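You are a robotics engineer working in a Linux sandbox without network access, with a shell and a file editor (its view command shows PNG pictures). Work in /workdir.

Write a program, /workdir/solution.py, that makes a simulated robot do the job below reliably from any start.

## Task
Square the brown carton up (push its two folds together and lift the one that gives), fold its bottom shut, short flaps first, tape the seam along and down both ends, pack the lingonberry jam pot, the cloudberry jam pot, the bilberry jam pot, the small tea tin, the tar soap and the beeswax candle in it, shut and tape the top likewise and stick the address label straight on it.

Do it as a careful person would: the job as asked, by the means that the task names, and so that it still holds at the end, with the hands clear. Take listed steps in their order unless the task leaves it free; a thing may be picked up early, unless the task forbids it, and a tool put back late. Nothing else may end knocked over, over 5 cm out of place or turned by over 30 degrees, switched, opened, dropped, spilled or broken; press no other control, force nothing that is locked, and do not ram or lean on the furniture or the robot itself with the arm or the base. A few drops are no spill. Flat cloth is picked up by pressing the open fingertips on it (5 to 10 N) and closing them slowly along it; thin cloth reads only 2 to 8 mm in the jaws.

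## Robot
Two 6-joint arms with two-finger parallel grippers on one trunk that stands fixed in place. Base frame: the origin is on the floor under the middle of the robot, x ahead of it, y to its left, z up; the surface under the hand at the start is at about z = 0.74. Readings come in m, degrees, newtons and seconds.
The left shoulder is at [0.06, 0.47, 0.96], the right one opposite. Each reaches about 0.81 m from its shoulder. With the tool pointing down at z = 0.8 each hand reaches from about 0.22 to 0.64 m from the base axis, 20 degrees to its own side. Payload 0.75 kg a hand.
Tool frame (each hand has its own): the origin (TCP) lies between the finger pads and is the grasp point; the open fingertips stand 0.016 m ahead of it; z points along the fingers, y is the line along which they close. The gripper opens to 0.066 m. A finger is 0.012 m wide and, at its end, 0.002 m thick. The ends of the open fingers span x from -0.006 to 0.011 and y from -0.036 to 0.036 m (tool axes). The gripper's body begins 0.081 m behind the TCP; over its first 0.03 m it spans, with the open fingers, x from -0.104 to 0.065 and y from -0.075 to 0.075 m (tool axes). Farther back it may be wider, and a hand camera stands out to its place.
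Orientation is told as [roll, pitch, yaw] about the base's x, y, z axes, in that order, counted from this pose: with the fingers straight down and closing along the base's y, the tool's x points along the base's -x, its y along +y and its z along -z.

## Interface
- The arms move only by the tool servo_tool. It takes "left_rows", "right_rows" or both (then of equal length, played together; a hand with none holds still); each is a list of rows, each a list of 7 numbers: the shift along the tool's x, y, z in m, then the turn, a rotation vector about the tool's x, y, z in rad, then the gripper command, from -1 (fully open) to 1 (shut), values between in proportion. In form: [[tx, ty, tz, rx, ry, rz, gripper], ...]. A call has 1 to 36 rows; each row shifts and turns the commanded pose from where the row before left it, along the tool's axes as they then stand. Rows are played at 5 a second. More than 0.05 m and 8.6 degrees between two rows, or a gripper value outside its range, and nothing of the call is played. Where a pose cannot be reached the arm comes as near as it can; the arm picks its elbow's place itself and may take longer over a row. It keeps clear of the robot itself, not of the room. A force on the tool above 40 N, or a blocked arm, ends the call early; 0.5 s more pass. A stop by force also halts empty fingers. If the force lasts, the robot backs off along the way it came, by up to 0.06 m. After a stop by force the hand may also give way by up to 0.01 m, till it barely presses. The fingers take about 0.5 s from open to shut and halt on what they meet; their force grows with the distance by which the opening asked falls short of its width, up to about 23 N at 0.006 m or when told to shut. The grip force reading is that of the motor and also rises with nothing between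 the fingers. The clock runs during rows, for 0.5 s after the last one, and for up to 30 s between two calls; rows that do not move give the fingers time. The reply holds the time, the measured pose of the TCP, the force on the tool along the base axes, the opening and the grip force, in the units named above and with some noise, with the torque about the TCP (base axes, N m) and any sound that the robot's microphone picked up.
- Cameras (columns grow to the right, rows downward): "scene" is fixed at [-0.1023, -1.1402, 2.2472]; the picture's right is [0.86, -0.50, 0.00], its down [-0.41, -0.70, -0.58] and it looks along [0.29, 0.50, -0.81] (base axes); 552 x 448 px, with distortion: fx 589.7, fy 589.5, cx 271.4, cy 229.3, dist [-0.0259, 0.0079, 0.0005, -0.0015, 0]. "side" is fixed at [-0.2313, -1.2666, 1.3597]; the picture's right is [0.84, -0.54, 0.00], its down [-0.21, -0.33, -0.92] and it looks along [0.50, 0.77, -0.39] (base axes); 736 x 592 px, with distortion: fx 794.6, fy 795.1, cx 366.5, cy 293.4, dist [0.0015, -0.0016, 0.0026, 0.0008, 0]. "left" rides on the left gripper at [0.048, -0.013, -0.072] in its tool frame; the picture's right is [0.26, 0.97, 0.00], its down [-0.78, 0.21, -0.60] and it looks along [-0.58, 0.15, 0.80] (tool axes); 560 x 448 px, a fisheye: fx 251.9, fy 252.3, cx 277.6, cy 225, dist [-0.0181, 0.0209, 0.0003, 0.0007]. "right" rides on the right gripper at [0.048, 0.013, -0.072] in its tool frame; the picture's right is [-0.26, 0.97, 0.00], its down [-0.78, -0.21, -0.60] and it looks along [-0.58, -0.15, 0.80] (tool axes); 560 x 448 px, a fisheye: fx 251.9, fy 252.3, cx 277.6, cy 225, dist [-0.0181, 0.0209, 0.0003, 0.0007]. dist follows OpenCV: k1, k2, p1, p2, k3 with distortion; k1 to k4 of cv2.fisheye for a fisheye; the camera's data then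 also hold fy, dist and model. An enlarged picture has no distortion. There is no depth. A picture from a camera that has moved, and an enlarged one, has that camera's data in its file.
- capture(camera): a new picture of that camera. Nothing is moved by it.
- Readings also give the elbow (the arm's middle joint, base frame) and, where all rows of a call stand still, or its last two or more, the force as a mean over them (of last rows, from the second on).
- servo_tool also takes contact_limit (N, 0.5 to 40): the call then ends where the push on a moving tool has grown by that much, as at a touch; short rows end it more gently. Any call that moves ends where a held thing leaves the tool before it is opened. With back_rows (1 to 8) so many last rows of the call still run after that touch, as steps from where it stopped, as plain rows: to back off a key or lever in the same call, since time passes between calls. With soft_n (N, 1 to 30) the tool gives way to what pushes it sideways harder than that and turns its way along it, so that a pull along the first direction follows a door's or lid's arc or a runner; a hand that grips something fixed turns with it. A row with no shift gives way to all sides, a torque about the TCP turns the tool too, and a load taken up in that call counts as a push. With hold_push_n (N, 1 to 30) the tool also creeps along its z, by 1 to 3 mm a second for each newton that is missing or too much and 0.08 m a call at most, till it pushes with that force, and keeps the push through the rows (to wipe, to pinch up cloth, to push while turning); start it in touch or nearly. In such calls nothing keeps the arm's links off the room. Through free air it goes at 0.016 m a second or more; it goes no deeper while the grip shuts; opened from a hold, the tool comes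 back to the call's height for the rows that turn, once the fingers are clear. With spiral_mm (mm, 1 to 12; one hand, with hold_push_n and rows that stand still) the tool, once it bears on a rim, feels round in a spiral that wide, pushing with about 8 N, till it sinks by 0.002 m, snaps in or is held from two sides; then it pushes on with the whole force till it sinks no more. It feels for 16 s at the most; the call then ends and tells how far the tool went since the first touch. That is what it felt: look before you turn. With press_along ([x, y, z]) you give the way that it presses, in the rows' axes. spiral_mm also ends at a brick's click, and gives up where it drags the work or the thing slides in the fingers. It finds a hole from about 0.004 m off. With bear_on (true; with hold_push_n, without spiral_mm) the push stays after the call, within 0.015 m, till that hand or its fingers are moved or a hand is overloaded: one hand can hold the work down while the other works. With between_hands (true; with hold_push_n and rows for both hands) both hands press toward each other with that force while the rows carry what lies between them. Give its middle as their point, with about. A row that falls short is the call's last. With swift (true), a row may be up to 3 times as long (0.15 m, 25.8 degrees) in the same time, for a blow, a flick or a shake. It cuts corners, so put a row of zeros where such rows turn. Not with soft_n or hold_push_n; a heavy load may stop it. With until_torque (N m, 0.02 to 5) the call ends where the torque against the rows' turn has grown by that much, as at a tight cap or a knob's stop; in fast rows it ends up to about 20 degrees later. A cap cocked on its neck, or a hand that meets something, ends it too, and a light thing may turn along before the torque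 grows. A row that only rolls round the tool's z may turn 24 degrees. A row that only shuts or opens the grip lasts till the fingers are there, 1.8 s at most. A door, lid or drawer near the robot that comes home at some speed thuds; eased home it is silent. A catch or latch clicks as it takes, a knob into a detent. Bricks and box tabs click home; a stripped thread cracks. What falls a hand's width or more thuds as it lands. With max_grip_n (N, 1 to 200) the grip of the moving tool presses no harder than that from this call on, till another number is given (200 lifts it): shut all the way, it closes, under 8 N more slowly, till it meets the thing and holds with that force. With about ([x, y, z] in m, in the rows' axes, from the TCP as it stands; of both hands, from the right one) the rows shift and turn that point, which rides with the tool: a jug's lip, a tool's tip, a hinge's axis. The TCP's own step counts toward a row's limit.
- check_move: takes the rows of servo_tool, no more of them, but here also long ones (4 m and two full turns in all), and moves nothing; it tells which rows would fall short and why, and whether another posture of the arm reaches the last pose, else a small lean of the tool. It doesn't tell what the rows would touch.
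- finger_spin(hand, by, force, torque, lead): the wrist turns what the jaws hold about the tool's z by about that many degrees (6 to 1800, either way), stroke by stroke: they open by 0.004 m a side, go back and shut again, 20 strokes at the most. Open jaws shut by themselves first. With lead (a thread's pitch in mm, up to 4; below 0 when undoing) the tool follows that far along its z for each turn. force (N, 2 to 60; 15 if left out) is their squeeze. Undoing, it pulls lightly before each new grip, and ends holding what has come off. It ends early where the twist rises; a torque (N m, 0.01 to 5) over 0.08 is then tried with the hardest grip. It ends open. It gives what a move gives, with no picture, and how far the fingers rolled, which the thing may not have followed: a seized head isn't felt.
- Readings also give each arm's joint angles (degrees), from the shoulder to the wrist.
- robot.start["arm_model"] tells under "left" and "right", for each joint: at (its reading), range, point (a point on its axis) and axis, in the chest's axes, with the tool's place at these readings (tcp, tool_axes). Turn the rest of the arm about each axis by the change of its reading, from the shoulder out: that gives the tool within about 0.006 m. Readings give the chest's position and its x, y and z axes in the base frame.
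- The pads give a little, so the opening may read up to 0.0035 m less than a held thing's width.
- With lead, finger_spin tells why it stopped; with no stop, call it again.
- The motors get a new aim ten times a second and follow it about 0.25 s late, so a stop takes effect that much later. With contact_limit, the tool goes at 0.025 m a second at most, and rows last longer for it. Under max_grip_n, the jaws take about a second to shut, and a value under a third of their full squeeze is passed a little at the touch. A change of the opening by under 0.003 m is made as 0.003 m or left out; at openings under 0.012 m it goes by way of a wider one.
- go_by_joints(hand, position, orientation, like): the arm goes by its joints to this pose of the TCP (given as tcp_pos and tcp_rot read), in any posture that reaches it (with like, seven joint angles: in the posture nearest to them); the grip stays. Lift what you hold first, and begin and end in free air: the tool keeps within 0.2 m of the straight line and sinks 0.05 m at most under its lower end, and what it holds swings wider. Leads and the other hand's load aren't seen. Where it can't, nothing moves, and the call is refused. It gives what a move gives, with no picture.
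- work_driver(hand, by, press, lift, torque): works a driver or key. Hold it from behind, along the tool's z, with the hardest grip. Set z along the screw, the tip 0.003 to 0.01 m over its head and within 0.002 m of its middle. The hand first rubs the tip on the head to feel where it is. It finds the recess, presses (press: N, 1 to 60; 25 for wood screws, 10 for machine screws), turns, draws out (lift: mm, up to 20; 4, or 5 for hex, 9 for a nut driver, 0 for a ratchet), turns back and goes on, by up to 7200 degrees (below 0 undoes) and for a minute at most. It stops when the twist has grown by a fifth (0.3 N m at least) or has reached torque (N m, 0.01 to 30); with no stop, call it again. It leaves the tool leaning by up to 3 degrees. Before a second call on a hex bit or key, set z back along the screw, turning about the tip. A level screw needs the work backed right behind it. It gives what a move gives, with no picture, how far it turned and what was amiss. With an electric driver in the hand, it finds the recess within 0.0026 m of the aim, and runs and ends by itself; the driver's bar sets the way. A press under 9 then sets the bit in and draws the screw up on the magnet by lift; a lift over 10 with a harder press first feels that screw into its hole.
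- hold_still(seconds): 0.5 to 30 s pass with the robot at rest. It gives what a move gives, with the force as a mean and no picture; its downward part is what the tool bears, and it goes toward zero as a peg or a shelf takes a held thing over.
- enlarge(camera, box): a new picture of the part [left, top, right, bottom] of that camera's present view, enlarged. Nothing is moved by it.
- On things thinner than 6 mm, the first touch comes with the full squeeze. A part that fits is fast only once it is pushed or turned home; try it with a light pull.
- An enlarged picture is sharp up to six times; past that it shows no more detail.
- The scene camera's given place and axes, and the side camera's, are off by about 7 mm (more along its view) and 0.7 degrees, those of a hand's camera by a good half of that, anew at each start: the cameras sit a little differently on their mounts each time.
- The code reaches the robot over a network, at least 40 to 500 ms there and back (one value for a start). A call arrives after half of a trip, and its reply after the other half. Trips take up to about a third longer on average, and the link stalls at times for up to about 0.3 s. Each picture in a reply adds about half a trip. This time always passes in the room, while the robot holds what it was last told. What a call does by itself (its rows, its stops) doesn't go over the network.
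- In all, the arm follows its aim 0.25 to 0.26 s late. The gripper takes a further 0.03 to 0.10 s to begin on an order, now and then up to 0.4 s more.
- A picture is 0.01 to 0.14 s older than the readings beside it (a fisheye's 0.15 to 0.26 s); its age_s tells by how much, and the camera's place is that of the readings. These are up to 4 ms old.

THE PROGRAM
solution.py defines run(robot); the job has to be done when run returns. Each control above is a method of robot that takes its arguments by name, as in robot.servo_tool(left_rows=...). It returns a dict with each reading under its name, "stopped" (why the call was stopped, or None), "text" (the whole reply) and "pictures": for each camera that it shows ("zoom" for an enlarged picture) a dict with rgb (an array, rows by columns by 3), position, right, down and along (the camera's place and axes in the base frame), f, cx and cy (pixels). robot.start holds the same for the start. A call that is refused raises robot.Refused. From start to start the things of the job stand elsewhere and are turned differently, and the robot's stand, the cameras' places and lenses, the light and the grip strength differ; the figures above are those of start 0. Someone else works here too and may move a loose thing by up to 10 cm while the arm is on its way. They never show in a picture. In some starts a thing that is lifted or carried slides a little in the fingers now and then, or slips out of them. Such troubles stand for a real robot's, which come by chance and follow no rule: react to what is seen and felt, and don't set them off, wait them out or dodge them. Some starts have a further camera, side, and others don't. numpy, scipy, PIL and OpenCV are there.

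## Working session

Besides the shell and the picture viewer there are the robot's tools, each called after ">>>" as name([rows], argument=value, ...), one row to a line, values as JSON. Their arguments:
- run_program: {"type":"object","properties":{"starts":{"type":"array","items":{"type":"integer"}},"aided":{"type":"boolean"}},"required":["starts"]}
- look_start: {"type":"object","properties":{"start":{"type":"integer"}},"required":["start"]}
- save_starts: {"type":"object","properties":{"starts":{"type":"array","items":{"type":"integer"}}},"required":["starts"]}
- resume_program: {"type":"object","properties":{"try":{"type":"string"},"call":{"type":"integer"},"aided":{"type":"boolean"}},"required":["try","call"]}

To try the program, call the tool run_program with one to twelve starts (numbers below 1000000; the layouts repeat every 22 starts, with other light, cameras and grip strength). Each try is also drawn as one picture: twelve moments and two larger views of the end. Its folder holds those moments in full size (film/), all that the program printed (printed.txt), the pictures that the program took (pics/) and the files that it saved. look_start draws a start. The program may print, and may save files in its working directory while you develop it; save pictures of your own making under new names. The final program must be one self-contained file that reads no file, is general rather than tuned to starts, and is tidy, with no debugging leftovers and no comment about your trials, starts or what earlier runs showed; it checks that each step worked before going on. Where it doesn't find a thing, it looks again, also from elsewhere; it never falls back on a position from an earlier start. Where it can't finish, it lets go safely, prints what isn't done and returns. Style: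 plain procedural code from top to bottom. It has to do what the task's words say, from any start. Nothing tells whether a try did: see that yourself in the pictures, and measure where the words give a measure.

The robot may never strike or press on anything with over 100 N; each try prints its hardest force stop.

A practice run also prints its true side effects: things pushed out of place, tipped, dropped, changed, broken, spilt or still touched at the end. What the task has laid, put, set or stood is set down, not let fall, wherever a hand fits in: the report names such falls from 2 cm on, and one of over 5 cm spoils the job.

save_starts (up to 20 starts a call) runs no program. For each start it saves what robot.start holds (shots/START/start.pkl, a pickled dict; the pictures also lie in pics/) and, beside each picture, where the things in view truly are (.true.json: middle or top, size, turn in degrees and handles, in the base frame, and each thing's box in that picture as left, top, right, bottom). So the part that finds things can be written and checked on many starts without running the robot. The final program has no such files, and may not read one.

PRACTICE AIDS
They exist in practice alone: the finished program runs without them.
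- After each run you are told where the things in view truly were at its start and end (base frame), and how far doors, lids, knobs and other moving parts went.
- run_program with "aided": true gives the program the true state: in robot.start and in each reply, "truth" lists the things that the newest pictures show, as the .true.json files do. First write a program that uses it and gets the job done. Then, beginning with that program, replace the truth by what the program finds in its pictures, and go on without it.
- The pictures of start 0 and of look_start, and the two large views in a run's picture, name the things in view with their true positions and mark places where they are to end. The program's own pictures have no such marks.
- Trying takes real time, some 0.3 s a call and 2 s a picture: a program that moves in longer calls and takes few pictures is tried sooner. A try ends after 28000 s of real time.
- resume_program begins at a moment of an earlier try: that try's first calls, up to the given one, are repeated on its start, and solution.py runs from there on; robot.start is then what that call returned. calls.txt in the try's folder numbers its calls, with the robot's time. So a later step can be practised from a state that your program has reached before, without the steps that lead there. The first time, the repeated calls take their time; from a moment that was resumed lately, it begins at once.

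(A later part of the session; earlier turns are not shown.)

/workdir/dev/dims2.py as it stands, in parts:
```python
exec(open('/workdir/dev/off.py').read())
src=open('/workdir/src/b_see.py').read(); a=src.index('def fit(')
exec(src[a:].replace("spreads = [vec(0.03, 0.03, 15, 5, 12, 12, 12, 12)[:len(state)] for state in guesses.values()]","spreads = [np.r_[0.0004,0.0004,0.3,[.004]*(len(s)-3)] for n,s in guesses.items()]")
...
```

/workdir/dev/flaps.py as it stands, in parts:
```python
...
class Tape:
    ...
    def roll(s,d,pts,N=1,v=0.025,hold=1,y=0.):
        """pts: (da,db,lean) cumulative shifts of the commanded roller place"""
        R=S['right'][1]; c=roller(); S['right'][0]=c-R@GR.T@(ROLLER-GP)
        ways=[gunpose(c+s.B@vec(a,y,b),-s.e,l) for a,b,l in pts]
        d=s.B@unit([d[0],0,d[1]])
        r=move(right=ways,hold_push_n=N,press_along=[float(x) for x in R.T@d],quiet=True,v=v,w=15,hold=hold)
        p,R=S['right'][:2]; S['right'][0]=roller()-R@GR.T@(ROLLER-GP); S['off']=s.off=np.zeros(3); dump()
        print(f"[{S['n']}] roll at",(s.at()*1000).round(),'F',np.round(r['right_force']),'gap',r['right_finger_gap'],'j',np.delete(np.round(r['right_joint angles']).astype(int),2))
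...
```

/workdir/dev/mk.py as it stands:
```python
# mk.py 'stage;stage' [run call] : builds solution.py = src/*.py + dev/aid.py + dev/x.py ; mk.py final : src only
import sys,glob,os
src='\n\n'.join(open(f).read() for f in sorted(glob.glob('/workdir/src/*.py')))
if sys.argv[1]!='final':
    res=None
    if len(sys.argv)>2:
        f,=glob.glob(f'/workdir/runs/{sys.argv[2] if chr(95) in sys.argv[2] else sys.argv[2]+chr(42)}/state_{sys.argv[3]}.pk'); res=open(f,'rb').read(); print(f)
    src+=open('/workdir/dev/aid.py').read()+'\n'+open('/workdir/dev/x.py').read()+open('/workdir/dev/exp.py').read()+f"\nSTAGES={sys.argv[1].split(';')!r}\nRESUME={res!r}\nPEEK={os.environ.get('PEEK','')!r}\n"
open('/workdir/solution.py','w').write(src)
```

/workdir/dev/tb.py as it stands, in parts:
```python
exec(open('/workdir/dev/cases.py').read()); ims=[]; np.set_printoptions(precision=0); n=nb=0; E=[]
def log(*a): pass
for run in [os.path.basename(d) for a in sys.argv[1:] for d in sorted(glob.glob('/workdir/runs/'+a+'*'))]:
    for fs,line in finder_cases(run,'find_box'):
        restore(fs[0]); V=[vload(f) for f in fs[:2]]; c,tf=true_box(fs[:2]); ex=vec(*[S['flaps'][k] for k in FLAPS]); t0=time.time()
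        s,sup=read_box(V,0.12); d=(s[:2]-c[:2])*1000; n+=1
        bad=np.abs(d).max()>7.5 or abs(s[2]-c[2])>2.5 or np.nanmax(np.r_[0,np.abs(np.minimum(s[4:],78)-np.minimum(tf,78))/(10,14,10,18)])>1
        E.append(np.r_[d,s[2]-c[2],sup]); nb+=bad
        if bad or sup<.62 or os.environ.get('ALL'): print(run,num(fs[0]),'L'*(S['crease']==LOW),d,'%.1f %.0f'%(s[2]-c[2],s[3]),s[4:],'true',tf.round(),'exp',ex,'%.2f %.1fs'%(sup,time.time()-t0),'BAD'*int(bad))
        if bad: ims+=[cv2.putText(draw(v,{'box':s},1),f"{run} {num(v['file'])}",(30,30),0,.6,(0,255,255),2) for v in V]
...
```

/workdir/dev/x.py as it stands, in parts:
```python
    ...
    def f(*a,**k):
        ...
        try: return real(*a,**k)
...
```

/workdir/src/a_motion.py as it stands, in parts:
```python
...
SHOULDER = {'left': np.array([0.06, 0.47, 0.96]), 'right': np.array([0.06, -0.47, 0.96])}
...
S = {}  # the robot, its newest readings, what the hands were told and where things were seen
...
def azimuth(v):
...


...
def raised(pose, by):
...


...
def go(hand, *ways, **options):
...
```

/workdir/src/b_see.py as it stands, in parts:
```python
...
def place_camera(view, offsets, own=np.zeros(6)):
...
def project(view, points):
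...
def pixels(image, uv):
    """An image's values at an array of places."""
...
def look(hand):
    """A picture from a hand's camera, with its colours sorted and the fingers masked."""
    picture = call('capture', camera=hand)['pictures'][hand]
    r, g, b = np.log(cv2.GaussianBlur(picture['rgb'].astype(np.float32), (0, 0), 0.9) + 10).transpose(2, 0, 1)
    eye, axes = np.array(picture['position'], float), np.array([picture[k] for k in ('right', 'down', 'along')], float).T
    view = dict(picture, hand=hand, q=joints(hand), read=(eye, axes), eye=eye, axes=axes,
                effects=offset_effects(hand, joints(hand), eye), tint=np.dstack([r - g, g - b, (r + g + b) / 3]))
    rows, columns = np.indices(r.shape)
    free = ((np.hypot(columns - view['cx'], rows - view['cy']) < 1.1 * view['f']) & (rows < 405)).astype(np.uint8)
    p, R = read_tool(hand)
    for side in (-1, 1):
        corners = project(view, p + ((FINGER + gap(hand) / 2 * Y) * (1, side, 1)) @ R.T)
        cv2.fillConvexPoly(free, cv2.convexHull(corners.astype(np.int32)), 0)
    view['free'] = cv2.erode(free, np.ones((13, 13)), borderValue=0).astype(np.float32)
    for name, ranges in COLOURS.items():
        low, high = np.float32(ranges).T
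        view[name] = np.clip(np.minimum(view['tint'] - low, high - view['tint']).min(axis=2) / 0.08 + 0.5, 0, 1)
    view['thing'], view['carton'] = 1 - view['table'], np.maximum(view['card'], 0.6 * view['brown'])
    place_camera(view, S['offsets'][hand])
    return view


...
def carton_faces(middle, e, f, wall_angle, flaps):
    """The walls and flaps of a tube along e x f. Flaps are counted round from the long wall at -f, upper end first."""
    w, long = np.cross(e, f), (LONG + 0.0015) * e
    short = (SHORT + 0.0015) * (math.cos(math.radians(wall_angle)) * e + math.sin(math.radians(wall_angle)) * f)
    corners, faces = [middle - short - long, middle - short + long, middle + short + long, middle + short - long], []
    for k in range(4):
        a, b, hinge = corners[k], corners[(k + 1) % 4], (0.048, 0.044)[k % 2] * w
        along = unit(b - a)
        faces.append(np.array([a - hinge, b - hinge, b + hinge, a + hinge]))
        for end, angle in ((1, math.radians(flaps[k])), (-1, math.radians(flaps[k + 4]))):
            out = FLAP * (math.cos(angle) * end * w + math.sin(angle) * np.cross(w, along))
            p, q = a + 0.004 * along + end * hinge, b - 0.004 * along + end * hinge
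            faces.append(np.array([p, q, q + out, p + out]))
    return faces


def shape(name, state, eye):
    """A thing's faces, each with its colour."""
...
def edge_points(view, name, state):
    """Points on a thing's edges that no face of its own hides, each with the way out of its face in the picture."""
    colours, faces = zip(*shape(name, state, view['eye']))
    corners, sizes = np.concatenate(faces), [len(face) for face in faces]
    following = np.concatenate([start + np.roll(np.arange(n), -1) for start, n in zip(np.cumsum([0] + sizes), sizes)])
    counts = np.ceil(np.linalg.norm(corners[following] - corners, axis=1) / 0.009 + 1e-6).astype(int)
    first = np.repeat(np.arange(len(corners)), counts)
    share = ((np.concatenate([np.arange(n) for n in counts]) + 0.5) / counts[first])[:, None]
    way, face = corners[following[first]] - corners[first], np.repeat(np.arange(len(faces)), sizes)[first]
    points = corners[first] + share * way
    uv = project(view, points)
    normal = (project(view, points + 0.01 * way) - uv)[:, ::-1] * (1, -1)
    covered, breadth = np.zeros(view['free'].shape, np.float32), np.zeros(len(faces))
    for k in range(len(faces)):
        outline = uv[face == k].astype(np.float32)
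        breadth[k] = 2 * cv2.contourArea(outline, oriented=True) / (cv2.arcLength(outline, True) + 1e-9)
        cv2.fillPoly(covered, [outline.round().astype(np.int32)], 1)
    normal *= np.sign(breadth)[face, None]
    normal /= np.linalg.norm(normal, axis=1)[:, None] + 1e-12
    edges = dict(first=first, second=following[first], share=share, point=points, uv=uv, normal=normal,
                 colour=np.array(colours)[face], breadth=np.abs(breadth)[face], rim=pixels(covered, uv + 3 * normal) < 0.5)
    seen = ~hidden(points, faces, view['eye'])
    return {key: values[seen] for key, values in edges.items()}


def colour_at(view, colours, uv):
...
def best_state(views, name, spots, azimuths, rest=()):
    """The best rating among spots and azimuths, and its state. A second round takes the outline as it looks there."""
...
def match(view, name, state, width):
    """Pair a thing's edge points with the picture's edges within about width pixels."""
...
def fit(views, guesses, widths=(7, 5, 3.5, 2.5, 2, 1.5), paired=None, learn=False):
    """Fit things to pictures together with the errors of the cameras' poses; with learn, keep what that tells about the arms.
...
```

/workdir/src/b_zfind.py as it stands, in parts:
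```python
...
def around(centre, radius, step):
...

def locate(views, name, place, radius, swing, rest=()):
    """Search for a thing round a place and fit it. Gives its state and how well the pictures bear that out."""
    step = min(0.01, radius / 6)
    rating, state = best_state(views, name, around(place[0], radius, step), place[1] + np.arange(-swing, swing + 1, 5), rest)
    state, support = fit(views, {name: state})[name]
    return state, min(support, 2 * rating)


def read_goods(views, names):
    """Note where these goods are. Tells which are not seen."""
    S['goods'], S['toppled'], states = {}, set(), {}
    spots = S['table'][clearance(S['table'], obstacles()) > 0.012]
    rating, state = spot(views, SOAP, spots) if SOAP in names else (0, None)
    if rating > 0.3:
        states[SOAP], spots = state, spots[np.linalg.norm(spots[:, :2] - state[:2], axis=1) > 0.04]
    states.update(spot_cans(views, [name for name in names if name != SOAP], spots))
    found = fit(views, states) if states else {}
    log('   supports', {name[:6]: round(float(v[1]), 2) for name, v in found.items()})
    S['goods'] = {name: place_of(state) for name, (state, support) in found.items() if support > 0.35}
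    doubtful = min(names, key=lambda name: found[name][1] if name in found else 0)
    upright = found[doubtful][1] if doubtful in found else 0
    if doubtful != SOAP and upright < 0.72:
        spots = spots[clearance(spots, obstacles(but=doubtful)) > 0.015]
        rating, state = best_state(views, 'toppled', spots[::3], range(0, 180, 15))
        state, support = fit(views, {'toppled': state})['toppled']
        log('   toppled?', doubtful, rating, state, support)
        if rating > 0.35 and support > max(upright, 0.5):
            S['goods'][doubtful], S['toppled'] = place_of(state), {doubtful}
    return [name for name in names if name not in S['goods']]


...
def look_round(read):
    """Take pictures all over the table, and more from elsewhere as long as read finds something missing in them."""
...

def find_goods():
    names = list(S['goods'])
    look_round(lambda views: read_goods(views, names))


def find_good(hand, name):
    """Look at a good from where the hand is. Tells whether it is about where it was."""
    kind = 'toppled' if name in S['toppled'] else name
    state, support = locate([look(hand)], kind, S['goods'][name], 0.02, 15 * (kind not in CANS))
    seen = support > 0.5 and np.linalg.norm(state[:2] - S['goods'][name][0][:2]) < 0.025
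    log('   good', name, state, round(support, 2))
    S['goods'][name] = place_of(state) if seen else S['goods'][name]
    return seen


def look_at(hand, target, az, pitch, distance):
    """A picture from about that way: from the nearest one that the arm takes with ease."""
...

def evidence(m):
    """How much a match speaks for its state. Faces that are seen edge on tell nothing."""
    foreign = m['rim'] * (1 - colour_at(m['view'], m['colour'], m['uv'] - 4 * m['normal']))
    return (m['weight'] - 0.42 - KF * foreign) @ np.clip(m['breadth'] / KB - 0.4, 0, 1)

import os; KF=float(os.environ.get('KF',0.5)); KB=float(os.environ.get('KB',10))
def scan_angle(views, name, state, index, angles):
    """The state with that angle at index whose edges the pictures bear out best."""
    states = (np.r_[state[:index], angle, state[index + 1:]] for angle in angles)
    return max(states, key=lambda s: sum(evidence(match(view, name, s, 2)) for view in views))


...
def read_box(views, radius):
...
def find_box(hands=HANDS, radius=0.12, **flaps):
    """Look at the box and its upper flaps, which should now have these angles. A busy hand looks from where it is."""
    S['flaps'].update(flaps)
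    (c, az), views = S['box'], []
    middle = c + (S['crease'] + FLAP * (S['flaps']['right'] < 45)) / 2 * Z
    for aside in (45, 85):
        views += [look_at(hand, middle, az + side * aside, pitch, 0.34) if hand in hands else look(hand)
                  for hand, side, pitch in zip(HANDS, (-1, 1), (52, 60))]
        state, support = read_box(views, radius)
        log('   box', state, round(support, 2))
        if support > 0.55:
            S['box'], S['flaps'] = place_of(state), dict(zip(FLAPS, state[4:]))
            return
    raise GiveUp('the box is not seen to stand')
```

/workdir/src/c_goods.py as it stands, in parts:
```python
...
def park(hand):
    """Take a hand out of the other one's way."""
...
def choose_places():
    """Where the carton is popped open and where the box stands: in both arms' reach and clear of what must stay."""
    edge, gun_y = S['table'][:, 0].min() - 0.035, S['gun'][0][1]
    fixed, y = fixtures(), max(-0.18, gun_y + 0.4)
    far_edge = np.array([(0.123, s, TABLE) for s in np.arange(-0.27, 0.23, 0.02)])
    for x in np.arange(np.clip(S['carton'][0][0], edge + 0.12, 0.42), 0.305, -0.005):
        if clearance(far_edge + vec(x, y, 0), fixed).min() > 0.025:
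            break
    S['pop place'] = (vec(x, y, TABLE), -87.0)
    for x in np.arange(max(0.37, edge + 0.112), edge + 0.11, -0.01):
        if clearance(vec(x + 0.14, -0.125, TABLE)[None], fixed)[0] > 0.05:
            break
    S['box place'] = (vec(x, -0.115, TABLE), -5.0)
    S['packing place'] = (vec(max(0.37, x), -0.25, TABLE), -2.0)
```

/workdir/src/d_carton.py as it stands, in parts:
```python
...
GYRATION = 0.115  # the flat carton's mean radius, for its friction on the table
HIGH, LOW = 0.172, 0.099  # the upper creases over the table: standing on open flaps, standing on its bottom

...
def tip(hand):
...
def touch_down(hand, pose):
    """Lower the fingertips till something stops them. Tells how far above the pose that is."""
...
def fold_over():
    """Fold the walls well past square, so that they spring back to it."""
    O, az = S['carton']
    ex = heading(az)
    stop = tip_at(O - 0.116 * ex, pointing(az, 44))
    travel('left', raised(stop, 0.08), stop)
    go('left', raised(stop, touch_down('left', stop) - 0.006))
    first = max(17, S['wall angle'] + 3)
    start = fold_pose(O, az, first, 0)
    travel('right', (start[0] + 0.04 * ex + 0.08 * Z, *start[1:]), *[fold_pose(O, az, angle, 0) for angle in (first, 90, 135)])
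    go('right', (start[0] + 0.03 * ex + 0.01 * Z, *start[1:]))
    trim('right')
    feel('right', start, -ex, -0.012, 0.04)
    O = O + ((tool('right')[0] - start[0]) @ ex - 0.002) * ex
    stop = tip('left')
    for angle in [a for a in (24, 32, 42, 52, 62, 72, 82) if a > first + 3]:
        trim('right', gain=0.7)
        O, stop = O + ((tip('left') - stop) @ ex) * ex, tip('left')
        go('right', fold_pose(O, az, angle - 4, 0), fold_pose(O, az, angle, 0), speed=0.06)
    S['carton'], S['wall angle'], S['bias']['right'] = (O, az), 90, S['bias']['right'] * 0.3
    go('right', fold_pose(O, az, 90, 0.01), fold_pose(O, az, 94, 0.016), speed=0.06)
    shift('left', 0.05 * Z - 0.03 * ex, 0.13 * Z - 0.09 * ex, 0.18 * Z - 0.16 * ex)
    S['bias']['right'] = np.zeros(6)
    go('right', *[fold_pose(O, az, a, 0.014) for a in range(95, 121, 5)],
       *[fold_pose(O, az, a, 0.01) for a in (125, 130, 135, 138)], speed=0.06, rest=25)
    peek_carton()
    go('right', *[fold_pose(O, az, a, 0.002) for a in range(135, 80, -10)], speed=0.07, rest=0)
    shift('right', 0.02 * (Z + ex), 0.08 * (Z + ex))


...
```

```bash
cd /workdir && cat > /tmp/ed4.py <<'EOF'
def sub(f,*pairs):
    p='/workdir/src/'+f; s=open(p).read()
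    for a,b in zip(pairs[::2],pairs[1::2]):
        assert a in s,(f,a); s=s.replace(a,b)
    open(p,'w').write(s)
def cut(f,a,b,new):
    p='/workdir/src/'+f; s=open(p).read(); i=s.index(a); j=s.index(b,i) if b else len(s); open(p,'w').write(s[:i]+new+s[j:])
EOF
cp /tmp/ed4.py dev/ed.py; cat > /tmp/e.py <<'EOF'
exec(open('/workdir/dev/ed.py').read())
sub('d_carton.py',"""    go('left', raised(stop, touch_down('left', stop) - 0.006))
    first = max""","""    stop = raised(stop, touch_down('left', stop))
    if O[1] > FOLDING_Y + 0.012:
        go('left', stop)
        stop = (stop[0] + (O[1] - FOLDING_Y + 0.01) * ex, *stop[1:])
        go('left', stop, speed=0.06)
        O = O + ((tip('left') - O) @ ex + 0.108) * ex
    go('left', raised(stop, -0.006))
    first = max""",
"HIGH, LOW =","FOLDING_Y = -0.14  # farther left, the right arm cannot fold the carton over\nHIGH, LOW =")
sub('c_goods.py',"gun_y + 0.4)","gun_y + 0.38)","edge + 0.12, 0.42)","edge + 0.12, max(0.4, edge + 0.12))")
sub('b_see.py',"""                 colour=np.array(colours)[face], breadth=np.abs(breadth)[face], rim=pixels(covered, uv + 3 * normal) < 0.5)
""","""                 colour=np.array(colours)[face], breadth=np.abs(breadth)[face], rim=pixels(covered, uv + 3 * normal) < 0.5,
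                 loose=(name in ('carton', 'box')) & (face % 3 > 0) & (first % 4 > 0))
""")
cut('b_zfind.py',"def evidence(m)","def scan_angle(","")
cut('b_zfind.py',"def locate(","def read_goods(",'''def evidence(views, name, state):
    """How much the pictures speak for a state. Creases, faces that are seen edge on and edges in the dark tell nothing."""
    total = 0
    for view in views:
        place_camera(view, S['offsets'][view['hand']] if 'own' not in view else view['own'][0], view.get('own', (0, np.zeros(6)))[1])
        m = match(view, name, state, 2)
        foreign = m['rim'] * (1 - colour_at(view, m['colour'], m['uv'] - 4 * m['normal']))
        lit = np.clip(pixels(view['tint'], m['uv'])[:, 2] - 3.2, 0, 1)
        total += (m['weight'] - (0.42 + KF * foreign) * lit) @ (np.clip(m['breadth'] / KB - 0.4, 0, 1) * (m['rim'] | m['loose']))
    return total

import os; KF=float(os.environ.get('KF',0.5)); KB=float(os.environ.get('KB',10))

def locate(views, name, place, radius, swing, rest=()):
    """Search for a thing round a place and fit it from several starts. Gives its state and how well the pictures bear that out."""
    step = min(0.01, radius / 6)
    rating, state = best_state(views, name, around(place[0], radius, step), place[1] + np.arange(-swing, swing + 1, 5), rest)
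    starts = [best_state(views, name, around(state, 3 * step, step), [state[2] + turned], rest)[1] for turned in (-12, -6, 6, 12) if swing]
    fits = [(*found, evidence(views, name, found[0])) for found in (fit(views, {name: start})[name] for start in [state, *starts])]
    state, support, _ = max(fits, key=lambda f: f[2])
    return fit(views, {name: state}, (2, 1.5))[name][0], min(support, 2 * rating)


'''.replace("""        place_camera(view, S['offsets'][view['hand']] if 'own' not in view else view['own'][0], view.get('own', (0, np.zeros(6)))[1])
""",""))
sub('b_zfind.py',"sum(evidence(match(view, name, s, 2)) for view in views)","evidence(views, name, s)",
"""        state, support = read_box(views, radius)
""","""        if 'left' in hands:
            park('left')
        state, support = read_box(views, radius)
""")
cut('b_zfind.py',"def find_goods(","def find_good(",'''def find_goods():
    before = dict(S['goods'])

    def read(views):
        missing = read_goods(views, list(before))
        for centre, _ in map(before.get, missing):
            hand = 'left' if centre[1] > 0 else 'right'
            views.append(look_at(hand, centre, azimuth(centre - SHOULDER[hand]), 70, 0.27))
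            park(hand)
        return missing and read_goods(views, list(before))

    look_round(read)


''')
sub('c_goods.py',"""    spots = S['table']
    spots = spots[clearance""","""    spots = S['table']
    spots = spots[(spots[:, 0] > spots[:, 0].min() + 0.015) & (spots[:, 1] > spots[:, 1].min() + 0.03)]
    spots = spots[clearance""")
EOF
python3 /tmp/e.py;  (python3 dev/tb.py 087 > /tmp/o1 &  python3 dev/tb.py 088 > /tmp/o2; wait); cat /tmp/o1 /tmp/o2
```

```text
087_start1 211  [-1.  1.] 0.7 89 [84.  0.  3. 98.] true [-1.  0.  0.  1.] exp [0. 0. 0. 0.] 0.79 2.3s BAD
087_start1 219  [-1.  3.] 0.2 89 [ 1. 57.  2. 71.] true [-1. 55.  0.  1.] exp [ 2. 55.  4.  6.] 0.88 2.1s BAD
087_start1 368  [-2.  2.] 0.3 89 [61. 83. 87. 87.] true [90. 90. 90. 90.] exp [90. 90. 90. 90.] 0.77 1.0s BAD
087_start11 195  [4. 1.] 0.4 88 [81. -2. 77. 95.] true [-1.  0.  0.  2.] exp [0. 0. 0. 0.] 0.67 2.1s BAD
087_start11 203  [3. 1.] -0.4 88 [87. 54.  1. 84.] true [-1. 53.  0.  2.] exp [ 1. 55.  4. -1.] 0.72 2.2s BAD
087_start5 204  [1. 1.] -0.4 88 [83.  1.  4.  1.] true [-1.  0.  0.  1.] exp [0. 0. 0. 0.] 0.85 2.0s BAD
087_start5 212  [-0.  2.] -0.9 88 [84. 58.  2.  0.] true [-1. 56.  0.  1.] exp [ 1. 55.  4.  1.] 0.79 2.1s BAD
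087_start5 443  [-1.  2.] -0.5 90 [84. 84. 60. 87.] true [90. 90. 90. 90.] exp [90. 90. 90. 90.] 0.87 1.0s BAD
29 cases 8 bad; mean [-0.   1.7 -0.1  0.9] sd [1.8 1.4 0.4 0.1]
088_start14 229  [-1. -1.] 0.2 90 [ 4. 89.  0.  9.] true [ 1. 56. -2.  1.] exp [54. 55. -0. 72.] 0.88 2.2s BAD
088_start9 175  [-4.  3.] -0.5 89 [ 2. 77.  1.  6.] true [-0. 55.  0.  1.] exp [ 2. 55.  1.  6.] 0.93 2.4s BAD
6 cases 2 bad; mean [-1.1 -0.1 -0.   0.9] sd [1.3 2.  0.3 0. ]
```

```bash
cd /workdir && cat > /tmp/e.py <<'EOF'
exec(open('/workdir/dev/ed.py').read())
sub('b_see.py',"""            p, q = a + 0.004 * along + end * hinge, b - 0.004 * along + end * hinge
""","""            p, q = (a + 0.004 * along + end * hinge, b - 0.004 * along + end * hinge)[::end]
""")
cut('b_zfind.py',"def evidence(","def locate(",'''def shading(view, name, state):
    """How well the carton's faces cover the picture's card: their outsides are lit, the walls' insides dark."""
    faces, painted = [face for _, face in shape(name, state, view['eye'])], np.zeros(view['free'].shape, np.uint8)
    for k in np.argsort([-np.linalg.norm(face.mean(axis=0) - view['eye']) for face in faces]):
        corners, share = faces[k], np.linspace(0, 0.8, 5)[:, None, None]
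        outline = project(view, corners + share * (np.roll(corners, -1, axis=0) - corners)).transpose(1, 0, 2).reshape(-1, 2)
        outside = np.cross(corners[1] - corners[0], corners[3] - corners[0]) @ (view['eye'] - corners[0]) > 0
        cv2.fillPoly(painted, [outline.round().astype(np.int32)], 1 if outside else 2 if k % 3 == 1 else 3)
    card, dark = view['carton'], view['dark']
    likes = (2 * card - 1, 2 * np.maximum(card, dark) - 1, dark + KI * card)
    return sum((like * view['free'])[painted == k + 1].sum() for k, like in enumerate(likes))


def evidence(views, name, state):
    """How much the pictures speak for a state. Creases and faces that are seen edge on tell nothing."""
    total = 0
    for view in views:
        m = match(view, name, state, 2)
        total += (m['weight'] - 0.42) @ (np.clip(m['breadth'] / KB - 0.4, 0, 1) * np.maximum(KC, m['rim'] | m['loose']))
        total += shading(view, name, state) / KS if name in ('carton', 'box') else 0
    return total

import os; KS,KB,KI,KC=[float(os.environ.get(k,d)) for k,d in (('KS',100),('KB',10),('KI',0),('KC',0))]

''')
sub('b_see.py',"""    view['thing'], view['carton'] = 1 - view['table'], np.maximum(view['card'], 0.6 * view['brown'])
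""","""    view['thing'], view['carton'] = 1 - view['table'], np.maximum(view['card'], 0.6 * view['brown'])
    view['dark'] = np.clip((4 - view['tint'][..., 2]) / 0.6, 0, 1) * view['thing']
""")
EOF
python3 /tmp/e.py;  (python3 dev/tb.py 087 > /tmp/o1 &  python3 dev/tb.py 088 > /tmp/o2; wait); cat /tmp/o1 /tmp/o2
```

```text
087_start1 211  [-9.  2.] 0.5 91 [  1.  -3.   4. -21.] true [-1.  0.  0.  1.] exp [0. 0. 0. 0.] 0.66 3.0s BAD
087_start1 219  [-2.  3.] 0.3 90 [  1.  57.   2. -18.] true [-1. 55.  0.  1.] exp [ 2. 55.  4.  6.] 0.81 3.0s BAD
087_start11 195  [-3. -1.] -0.4 90 [  1.  -5.   4. -12.] true [-1.  0.  0.  2.] exp [0. 0. 0. 0.] 0.58 2.9s 
087_start5 235  [-8. -2.] -0.2 89 [ 2. 86. 32. 79.] true [-1. 88. 31. 80.] exp [ 1. 85. 35. 85.] 0.67 2.8s BAD
29 cases 3 bad; mean [-0.9  1.7 -0.2  0.8] sd [2.6 1.8 0.5 0.1]
088_start14 229  [ 5. -9.] 5.2 88 [ 6. 59. -3.  6.] true [ 1. 56. -2.  1.] exp [54. 55. -0. 72.] 0.63 3.0s BAD
6 cases 1 bad; mean [ 0.  -1.3  0.8  0.9] sd [2.7 3.9 2.  0.1]
```

```bash
cd /workdir && sed -i "s/('KS',100)/('KS',150)/" src/b_zfind.py && PEEK=roller,label python3 dev/mk.py "$(cat dev/ALL)"; python3 dev/dry.py 11 6 12
```

```text
11 cpu 4 M8 P1 | label plan ('left', (30, 0, 90)) | ==== end 605 t1247 03:38:13
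6 cpu 6 M7 P2 | label plan ('left', (30, 0, 90)) | ==== end 612 t1280 03:38:19
12 cpu 4 M7 P2 | label plan ('left', (30, -20, -90)) | ==== end 612 t1283 03:38:23 | E l begin_left_flap -2 | E l fold_long_flaps -2
```

>>> run_program(starts=[11,5,9,14], aided=true)

```text
start 11: the program ran to its end; ended at 1586 s after 966 calls; force stops 0; side effects: none; picture: runs/089_start11/film.png
truly, at the start (base frame, m): brown carton middle [0.463, -0.125, 0.742], turned -96.0 degrees; lingonberry jam pot middle [0.582, 0.04, 0.771], turned -177.0 degrees; brown carton inside top [0.422, -0.121, 0.818], turned -96.0 degrees; cloudberry jam pot middle [0.36, 0.078, 0.771], turned 178.0 degrees; bilberry jam pot middle [0.352, 0.171, 0.771], turned 70.0 degrees; small tea tin middle [0.45, 0.185, 0.774], turned -1.0 degrees; tar soap middle [0.494, 0.282, 0.753], turned -86.0 degrees; beeswax candle middle [0.452, 0.042, 0.769], turned -46.0 degrees; address label middle [0.625, 0.159, 0.815], turned -93.0 degrees; brown carton left bottom flap middle [0.384, -0.087, 0.748], turned to 0.0 degrees (shut 90.0, open 0.0); brown carton front bottom flap middle [0.378, -0.117, 0.742], turned to 0.0 degrees (shut 90.0, open 0.0); brown carton left wall middle [0.466, -0.095, 0.748], turned to 2.0 degrees (shut 90.0, open 0.0); brown carton back bottom flap middle [0.363, -0.266, 0.751], turned to 0.0 degrees (shut 90.0, open 0.0); brown carton right bottom flap middle [0.364, -0.296, 0.744], turned to -0.0 degrees (shut 90.0, open 0.0); brown carton back wall middle [0.449, -0.274, 0.751], turned to 178.0 degrees (shut 90.0, open 0.0); brown carton right wall middle [0.446, -0.304, 0.744], turned to 2.0 degrees (shut 90.0, open 0.0)
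truly, at the end (base frame, m): brown carton middle [0.383, -0.042, 0.79], turned -6.0 degrees; lingonberry jam pot middle [0.442, -0.156, 0.779], turned 25.0 degrees; brown carton inside top [0.376, -0.118, 0.748], turned -6.0 degrees; cloudberry jam pot middle [0.299, -0.141, 0.779], turned -119.0 degrees; bilberry jam pot middle [0.448, -0.093, 0.779], turned 140.0 degrees; small tea tin middle [0.302, -0.073, 0.781], turned 102.0 degrees; tar soap middle [0.377, -0.085, 0.756], turned -96.0 degrees; beeswax candle middle [0.371, -0.147, 0.772], turned -22.0 degrees; address label middle [0.38, -0.115, 0.84], turned -96.0 degrees; red tape gun middle [0.514, -0.53, 0.769], turned -17.0 degrees; brown carton back top flap middle [0.378, -0.157, 0.838], turned to 90.3 degrees (shut 90.0, open 0.0); brown carton back wall middle [0.374, -0.195, 0.79], turned to 92.5 degrees (shut 90.0, open 0.0); brown carton right top flap middle [0.447, -0.126, 0.834], turned to 90.0 degrees (shut 90.0, open 0.0); brown carton left top flap middle [0.311, -0.11, 0.834], turned to 90.0 degrees (shut 90.0, open 0.0); label feeder middle [0.651, 0.158, 0.777], turned -93.0 degrees; brown carton back bottom flap middle [0.378, -0.157, 0.742], turned to 90.0 degrees (shut 90.0, open 0.0)
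truly, parts that move: brown carton left bottom flap turns from 90 (shut) to 0 (open) degrees: 0 at the start, 0 to 104.9 on the way, 89.7 at the end; brown carton front bottom flap turns from 90 (shut) to 0 (open) degrees: 0 at the start, -0.4 to 90.3 on the way, 90 at the end; brown carton left wall turns from 90 (shut) to 0 (open) degrees: 2 at the start, 2 to 98.2 on the way, 87.5 at the end; brown carton back bottom flap turns from 90 (shut) to 0 (open) degrees: 0 at the start, -6 to 90.3 on the way, 90 at the end; brown carton right bottom flap turns from 90 (shut) to 0 (open) degrees: -0 at the start, -0 to 107.9 on the way, 89.7 at the end; brown carton back wall turns from 90 (shut) to 0 (open) degrees: 178 at the start, 45 to 178 on the way, 92.5 at the end; brown carton right wall turns from 90 (shut) to 0 (open) degrees: 2 at the start, 2 to 135 on the way, 87.5 at the end; brown carton right top flap turns from 90 (shut) to 0 (open) degrees: -0 at the start, -0.1 to 103.5 on the way, 90 at the end

start 5: the program ran to its end; ended at 122 s after 57 calls; force stops 0; side effects: none; picture: runs/089_start5/film.png
truly, at the start (base frame, m): brown carton middle [0.456, -0.353, 0.742], turned -82.0 degrees; lingonberry jam pot middle [0.462, -0.162, 0.771], turned -124.0 degrees; brown carton inside top [0.414, -0.359, 0.818], turned -82.0 degrees; cloudberry jam pot middle [0.561, -0.165, 0.771], turned -90.0 degrees; bilberry jam pot middle [0.244, -0.092, 0.771], turned -14.0 degrees; small tea tin middle [0.365, -0.082, 0.774], turned -54.0 degrees; tar soap middle [0.44, -0.055, 0.753], turned 93.0 degrees; beeswax candle middle [0.272, -0.015, 0.769], turned -156.0 degrees; address label middle [0.544, -0.024, 0.815], turned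 -70.0 degrees; brown carton left bottom flap middle [0.37, -0.334, 0.748], turned to 0.0 degrees (shut 90.0, open 0.0); brown carton front bottom flap middle [0.37, -0.365, 0.742], turned to 0.0 degrees (shut 90.0, open 0.0); brown carton left wall middle [0.452, -0.323, 0.748], turned to 2.0 degrees (shut 90.0, open 0.0); brown carton back bottom flap middle [0.39, -0.513, 0.751], turned to 0.0 degrees (shut 90.0, open 0.0); brown carton back wall middle [0.475, -0.502, 0.751], turned to 178.0 degrees (shut 90.0, open 0.0); brown carton right bottom flap middle [0.398, -0.542, 0.744], turned to -0.0 degrees (shut 90.0, open 0.0); brown carton right wall middle [0.479, -0.532, 0.744], turned to 2.0 degrees (shut 90.0, open 0.0)
truly, at the end (base frame, m): brown carton middle [0.456, -0.353, 0.742], turned -82.0 degrees; lingonberry jam pot middle [0.462, -0.162, 0.771], turned -124.0 degrees; brown carton inside top [0.414, -0.359, 0.818], turned -82.0 degrees; cloudberry jam pot middle [0.561, -0.165, 0.771], turned -90.0 degrees; bilberry jam pot middle [0.224, -0.14, 0.771], turned -74.0 degrees; small tea tin middle [0.365, -0.082, 0.774], turned -54.0 degrees; tar soap middle [0.44, -0.055, 0.753], turned 93.0 degrees; beeswax candle middle [0.262, -0.594, 0.769], turned -171.0 degrees; address label middle [0.544, -0.024, 0.815], turned -70.0 degrees; brown carton back bottom flap middle [0.39, -0.513, 0.751], turned to 0.0 degrees (shut 90.0, open 0.0); brown carton right bottom flap middle [0.398, -0.542, 0.744], turned to -0.0 degrees (shut 90.0, open 0.0); brown carton back wall middle [0.475, -0.502, 0.751], turned to 178.0 degrees (shut 90.0, open 0.0); brown carton front bottom flap middle [0.37, -0.365, 0.742], turned to 0.0 degrees (shut 90.0, open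 0.0); brown carton left bottom flap middle [0.37, -0.334, 0.748], turned to 0.0 degrees (shut 90.0, open 0.0); brown carton right wall middle [0.479, -0.532, 0.744], turned to 2.0 degrees (shut 90.0, open 0.0); brown carton left wall middle [0.452, -0.323, 0.748], turned to 2.0 degrees (shut 90.0, open 0.0)
truly, parts that move: brown carton left bottom flap turns from 90 (shut) to 0 (open) degrees: 0 at the start, 0 to 0 on the way, 0 at the end; brown carton front bottom flap turns from 90 (shut) to 0 (open) degrees: 0 at the start, 0 to 0 on the way, 0 at the end; brown carton left wall turns from 90 (shut) to 0 (open) degrees: 2 at the start, 2 to 2 on the way, 2 at the end; brown carton back bottom flap turns from 90 (shut) to 0 (open) degrees: 0 at the start, 0 to 0 on the way, 0 at the end; brown carton back wall turns from 90 (shut) to 0 (open) degrees: 178 at the start, 178 to 178 on the way, 178 at the end; brown carton right bottom flap turns from 90 (shut) to 0 (open) degrees: -0 at the start, -0 to -0 on the way, -0 at the end; brown carton right wall turns from 90 (shut) to 0 (open) degrees: 2 at the start, 2 to 2 on the way, 2 at the end; brown carton right top flap turns from 90 (shut) to 0 (open) degrees: -0 at the start, -0 to -0 on the way, -0 at the end
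GAVE UP clear_work_area the left arm finds no way

start 9: the program ran to its end; ended at 1389 s after 793 calls; force stops 0; side effects: none; picture: runs/089_start9/film.png
truly, at the start (base frame, m): brown carton middle [0.448, -0.206, 0.742], turned -69.0 degrees; lingonberry jam pot middle [0.614, -0.046, 0.771], turned -141.0 degrees; brown carton inside top [0.409, -0.222, 0.818], turned -69.0 degrees; cloudberry jam pot middle [0.404, 0.085, 0.771], turned 140.0 degrees; bilberry jam pot middle [0.515, 0.242, 0.771], turned -14.0 degrees; small tea tin middle [0.416, 0.276, 0.774], turned -126.0 degrees; tar soap middle [0.399, -0.024, 0.753], turned -167.0 degrees; beeswax candle middle [0.315, 0.12, 0.769], turned 53.0 degrees; address label middle [0.643, 0.073, 0.815], turned -79.0 degrees; brown carton left bottom flap middle [0.36, -0.208, 0.748], turned to 0.0 degrees (shut 90.0, open 0.0); brown carton front bottom flap middle [0.367, -0.238, 0.742], turned to 0.0 degrees (shut 90.0, open 0.0); brown carton left wall middle [0.437, -0.178, 0.748], turned to 2.0 degrees (shut 90.0, open 0.0); brown carton left top flap middle [0.514, -0.148, 0.748], turned to 0.0 degrees (shut 90.0, open 0.0); brown carton front top flap middle [0.528, -0.175, 0.742], turned to 0.0 degrees (shut 90.0, open 0.0); brown carton back bottom flap middle [0.422, -0.377, 0.751], turned to 0.0 degrees (shut 90.0, open 0.0); brown carton back wall middle [0.502, -0.346, 0.751], turned to 178.0 degrees (shut 90.0, open 0.0)
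truly, at the end (base frame, m): brown carton middle [0.398, -0.046, 0.79], turned -8.0 degrees; lingonberry jam pot middle [0.454, -0.161, 0.779], turned 65.0 degrees; brown carton inside top [0.388, -0.122, 0.748], turned -8.0 degrees; cloudberry jam pot middle [0.313, -0.144, 0.779], turned 39.0 degrees; bilberry jam pot middle [0.457, -0.099, 0.779], turned -8.0 degrees; small tea tin middle [0.317, -0.077, 0.781], turned -59.0 degrees; tar soap middle [0.388, -0.091, 0.756], turned 81.0 degrees; beeswax candle middle [0.382, -0.156, 0.772], turned 105.0 degrees; address label middle [0.393, -0.126, 0.84], turned -98.0 degrees; red tape gun middle [0.505, -0.59, 0.769], turned -6.0 degrees; brown carton back top flap middle [0.389, -0.161, 0.838], turned to 90.3 degrees (shut 90.0, open 0.0); brown carton back wall middle [0.384, -0.199, 0.79], turned to 92.5 degrees (shut 90.0, open 0.0); brown carton right top flap middle [0.459, -0.133, 0.834], turned to 90.0 degrees (shut 90.0, open 0.0); brown carton left top flap middle [0.323, -0.111, 0.834], turned to 90.0 degrees (shut 90.0, open 0.0); brown carton back bottom flap middle [0.389, -0.161, 0.742], turned to 90.0 degrees (shut 90.0, open 0.0); brown carton front top flap middle [0.393, -0.084, 0.838], turned to 90.2 degrees (shut 90.0, open 0.0)
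truly, parts that move: brown carton left bottom flap turns from 90 (shut) to 0 (open) degrees: 0 at the start, 0 to 108.5 on the way, 89.7 at the end; brown carton front bottom flap turns from 90 (shut) to 0 (open) degrees: 0 at the start, -0.9 to 90.3 on the way, 90 at the end; brown carton left wall turns from 90 (shut) to 0 (open) degrees: 2 at the start, 2 to 103.5 on the way, 87.5 at the end; brown carton left top flap turns from 90 (shut) to 0 (open) degrees: 0 at the start, 0 to 108 on the way, 90 at the end; brown carton front top flap turns from 90 (shut) to 0 (open) degrees: 0 at the start, -7.5 to 90.3 on the way, 90.2 at the end; brown carton back bottom flap turns from 90 (shut) to 0 (open) degrees: 0 at the start, -5.1 to 90.3 on the way, 90 at the end; brown carton back wall turns from 90 (shut) to 0 (open) degrees: 178 at the start, 45 to 178 on the way, 92.5 at the end; brown carton right bottom flap turns from 90 (shut) to 0 (open) degrees: -0 at the start, -0 to 111.7 on the way, 89.7 at the end

start 14: the program ran to its end; ended at 1272 s after 622 calls; force stops 0; side effects: none; picture: runs/089_start14/film.png
truly, at the start (base frame, m): brown carton middle [0.492, -0.179, 0.742], turned -90.0 degrees; lingonberry jam pot middle [0.463, 0.011, 0.771], turned -120.0 degrees; brown carton inside top [0.45, -0.179, 0.818], turned -90.0 degrees; cloudberry jam pot middle [0.335, 0.017, 0.771], turned -67.0 degrees; bilberry jam pot middle [0.496, 0.105, 0.771], turned -87.0 degrees; small tea tin middle [0.567, -0.004, 0.774], turned 1.0 degrees; tar soap middle [0.554, 0.266, 0.753], turned -61.0 degrees; beeswax candle middle [0.388, 0.128, 0.769], turned 46.0 degrees; address label middle [0.616, 0.113, 0.815], turned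 -100.0 degrees; brown carton back bottom flap middle [0.405, -0.328, 0.751], turned to 0.0 degrees (shut 90.0, open 0.0); brown carton front bottom flap middle [0.406, -0.178, 0.742], turned to 0.0 degrees (shut 90.0, open 0.0); brown carton left bottom flap middle [0.41, -0.148, 0.748], turned to 0.0 degrees (shut 90.0, open 0.0); brown carton back wall middle [0.491, -0.329, 0.751], turned to 178.0 degrees (shut 90.0, open 0.0); brown carton right bottom flap middle [0.409, -0.359, 0.744], turned to -0.0 degrees (shut 90.0, open 0.0); brown carton left wall middle [0.493, -0.149, 0.748], turned to 2.0 degrees (shut 90.0, open 0.0); brown carton right wall middle [0.491, -0.359, 0.744], turned to 2.0 degrees (shut 90.0, open 0.0)
truly, at the end (base frame, m): brown carton middle [0.372, -0.169, 0.79], turned -2.0 degrees; lingonberry jam pot middle [0.437, -0.283, 0.779], turned -104.0 degrees; brown carton inside top [0.37, -0.246, 0.748], turned -2.0 degrees; cloudberry jam pot middle [0.302, -0.273, 0.779], turned -11.0 degrees; bilberry jam pot middle [0.435, -0.219, 0.779], turned -29.0 degrees; small tea tin middle [0.569, -0.021, 0.765], turned -28.0 degrees; tar soap middle [0.554, 0.266, 0.753], turned -61.0 degrees; beeswax candle middle [0.39, 0.205, 0.769], turned 30.0 degrees; address label middle [0.616, 0.113, 0.815], turned -100.0 degrees; brown carton back top flap middle [0.375, -0.323, 0.876], turned to 0.3 degrees (shut 90.0, open 0.0); brown carton back wall middle [0.375, -0.323, 0.79], turned to 92.6 degrees (shut 90.0, open 0.0); brown carton left top flap middle [0.267, -0.243, 0.872], turned to 0.6 degrees (shut 90.0, open 0.0); brown carton right top flap middle [0.48, -0.249, 0.872], turned to -0.1 degrees (shut 90.0, open 0.0); brown carton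 front top flap middle [0.372, -0.169, 0.876], turned to -0.2 degrees (shut 90.0, open 0.0); red tape gun middle [0.515, -0.588, 0.769], turned 22.0 degrees; brown carton left wall middle [0.267, -0.243, 0.79], turned to 87.4 degrees (shut 90.0, open 0.0)
truly, parts that move: brown carton back bottom flap turns from 90 (shut) to 0 (open) degrees: 0 at the start, -5.4 to 90.3 on the way, 90 at the end; brown carton front bottom flap turns from 90 (shut) to 0 (open) degrees: 0 at the start, -0.7 to 90.3 on the way, 90 at the end; brown carton left bottom flap turns from 90 (shut) to 0 (open) degrees: 0 at the start, 0 to 107.1 on the way, 89.7 at the end; brown carton back wall turns from 90 (shut) to 0 (open) degrees: 178 at the start, 45 to 178 on the way, 92.6 at the end; brown carton right bottom flap turns from 90 (shut) to 0 (open) degrees: -0 at the start, -0 to 109.1 on the way, 89.7 at the end; brown carton left wall turns from 90 (shut) to 0 (open) degrees: 2 at the start, 2 to 100 on the way, 87.4 at the end; brown carton right wall turns from 90 (shut) to 0 (open) degrees: 2 at the start, 2 to 135 on the way, 87.4 at the end; brown carton back top flap turns from 90 (shut) to 0 (open) degrees: 0 at the start, -4.1 to 2 on the way, 0.3 at the end
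GAVE UP pack the small tea tin is not packed
```

```bash
cd /workdir; ls; wc -l src/*.py; cat dev/er.sh; cat dev/lg.sh; ls -d */ | head -30
```

```text
dev
pics
runs
shots
solution.py
src
src_085
src_086
start0
v
  316 src/a_motion.py
  278 src/b_see.py
  300 src/b_zfind.py
  316 src/c_goods.py
  425 src/d_carton.py
  233 src/e_tape.py
   70 src/f_flip.py
  122 src/g_label.py
   40 src/z_run.py
 2100 total
#!/bin/bash
# er.sh rundir [from] [to]: finder errors and events
sed -n "/${2:-====}/,/${3:-==== end}/p" /workdir/runs/$1/log.txt | grep -E '====|ERR|^   (box|tube|supports|toppled|stuck|label left)|!!|LOW E|GAVE|Error|^wall|^cut|label plan|LABEL' | grep -v -E "heard: (rip|snap)'" | sed -E "s/^   (box|tube) \[.*\] ([0-9.]+)$/s\2/; s/ +/ /g; s/\[ /[/g; s/ \]/]/g; s/([ [s-])0\./\1./g; s/ERR find_//; s/ERR //; s/ cpu [01]$//; s/ [0-9:]{8}$//; s/; the commanded.*//; s/ tilt 90//" | cut -c1-260 | tr '\n' '|' | sed 's/|====/\n==/g'; echo
#!/bin/bash
# compact log of a run dir (default newest): lg.sh [dir] [from-pattern]
d=${1:-$(ls -d /workdir/runs/* | tail -1)}; [ -d "$d" ] || d=/workdir/runs/$1
sed -n "/${2:-====}/,\$p" $d/log.txt | sed -E 's/ +/ /g; s/\[ /[/g; s/ \]/]/g; s/([ [-])0\./\1./g; s/ j \[.*//; s/ b \[[^]]*\]//; s/; the commanded pose is now the measured one//' | cut -c1-220
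dev/
pics/
runs/
shots/
src/
src_085/
src_086/
start0/
v/
```

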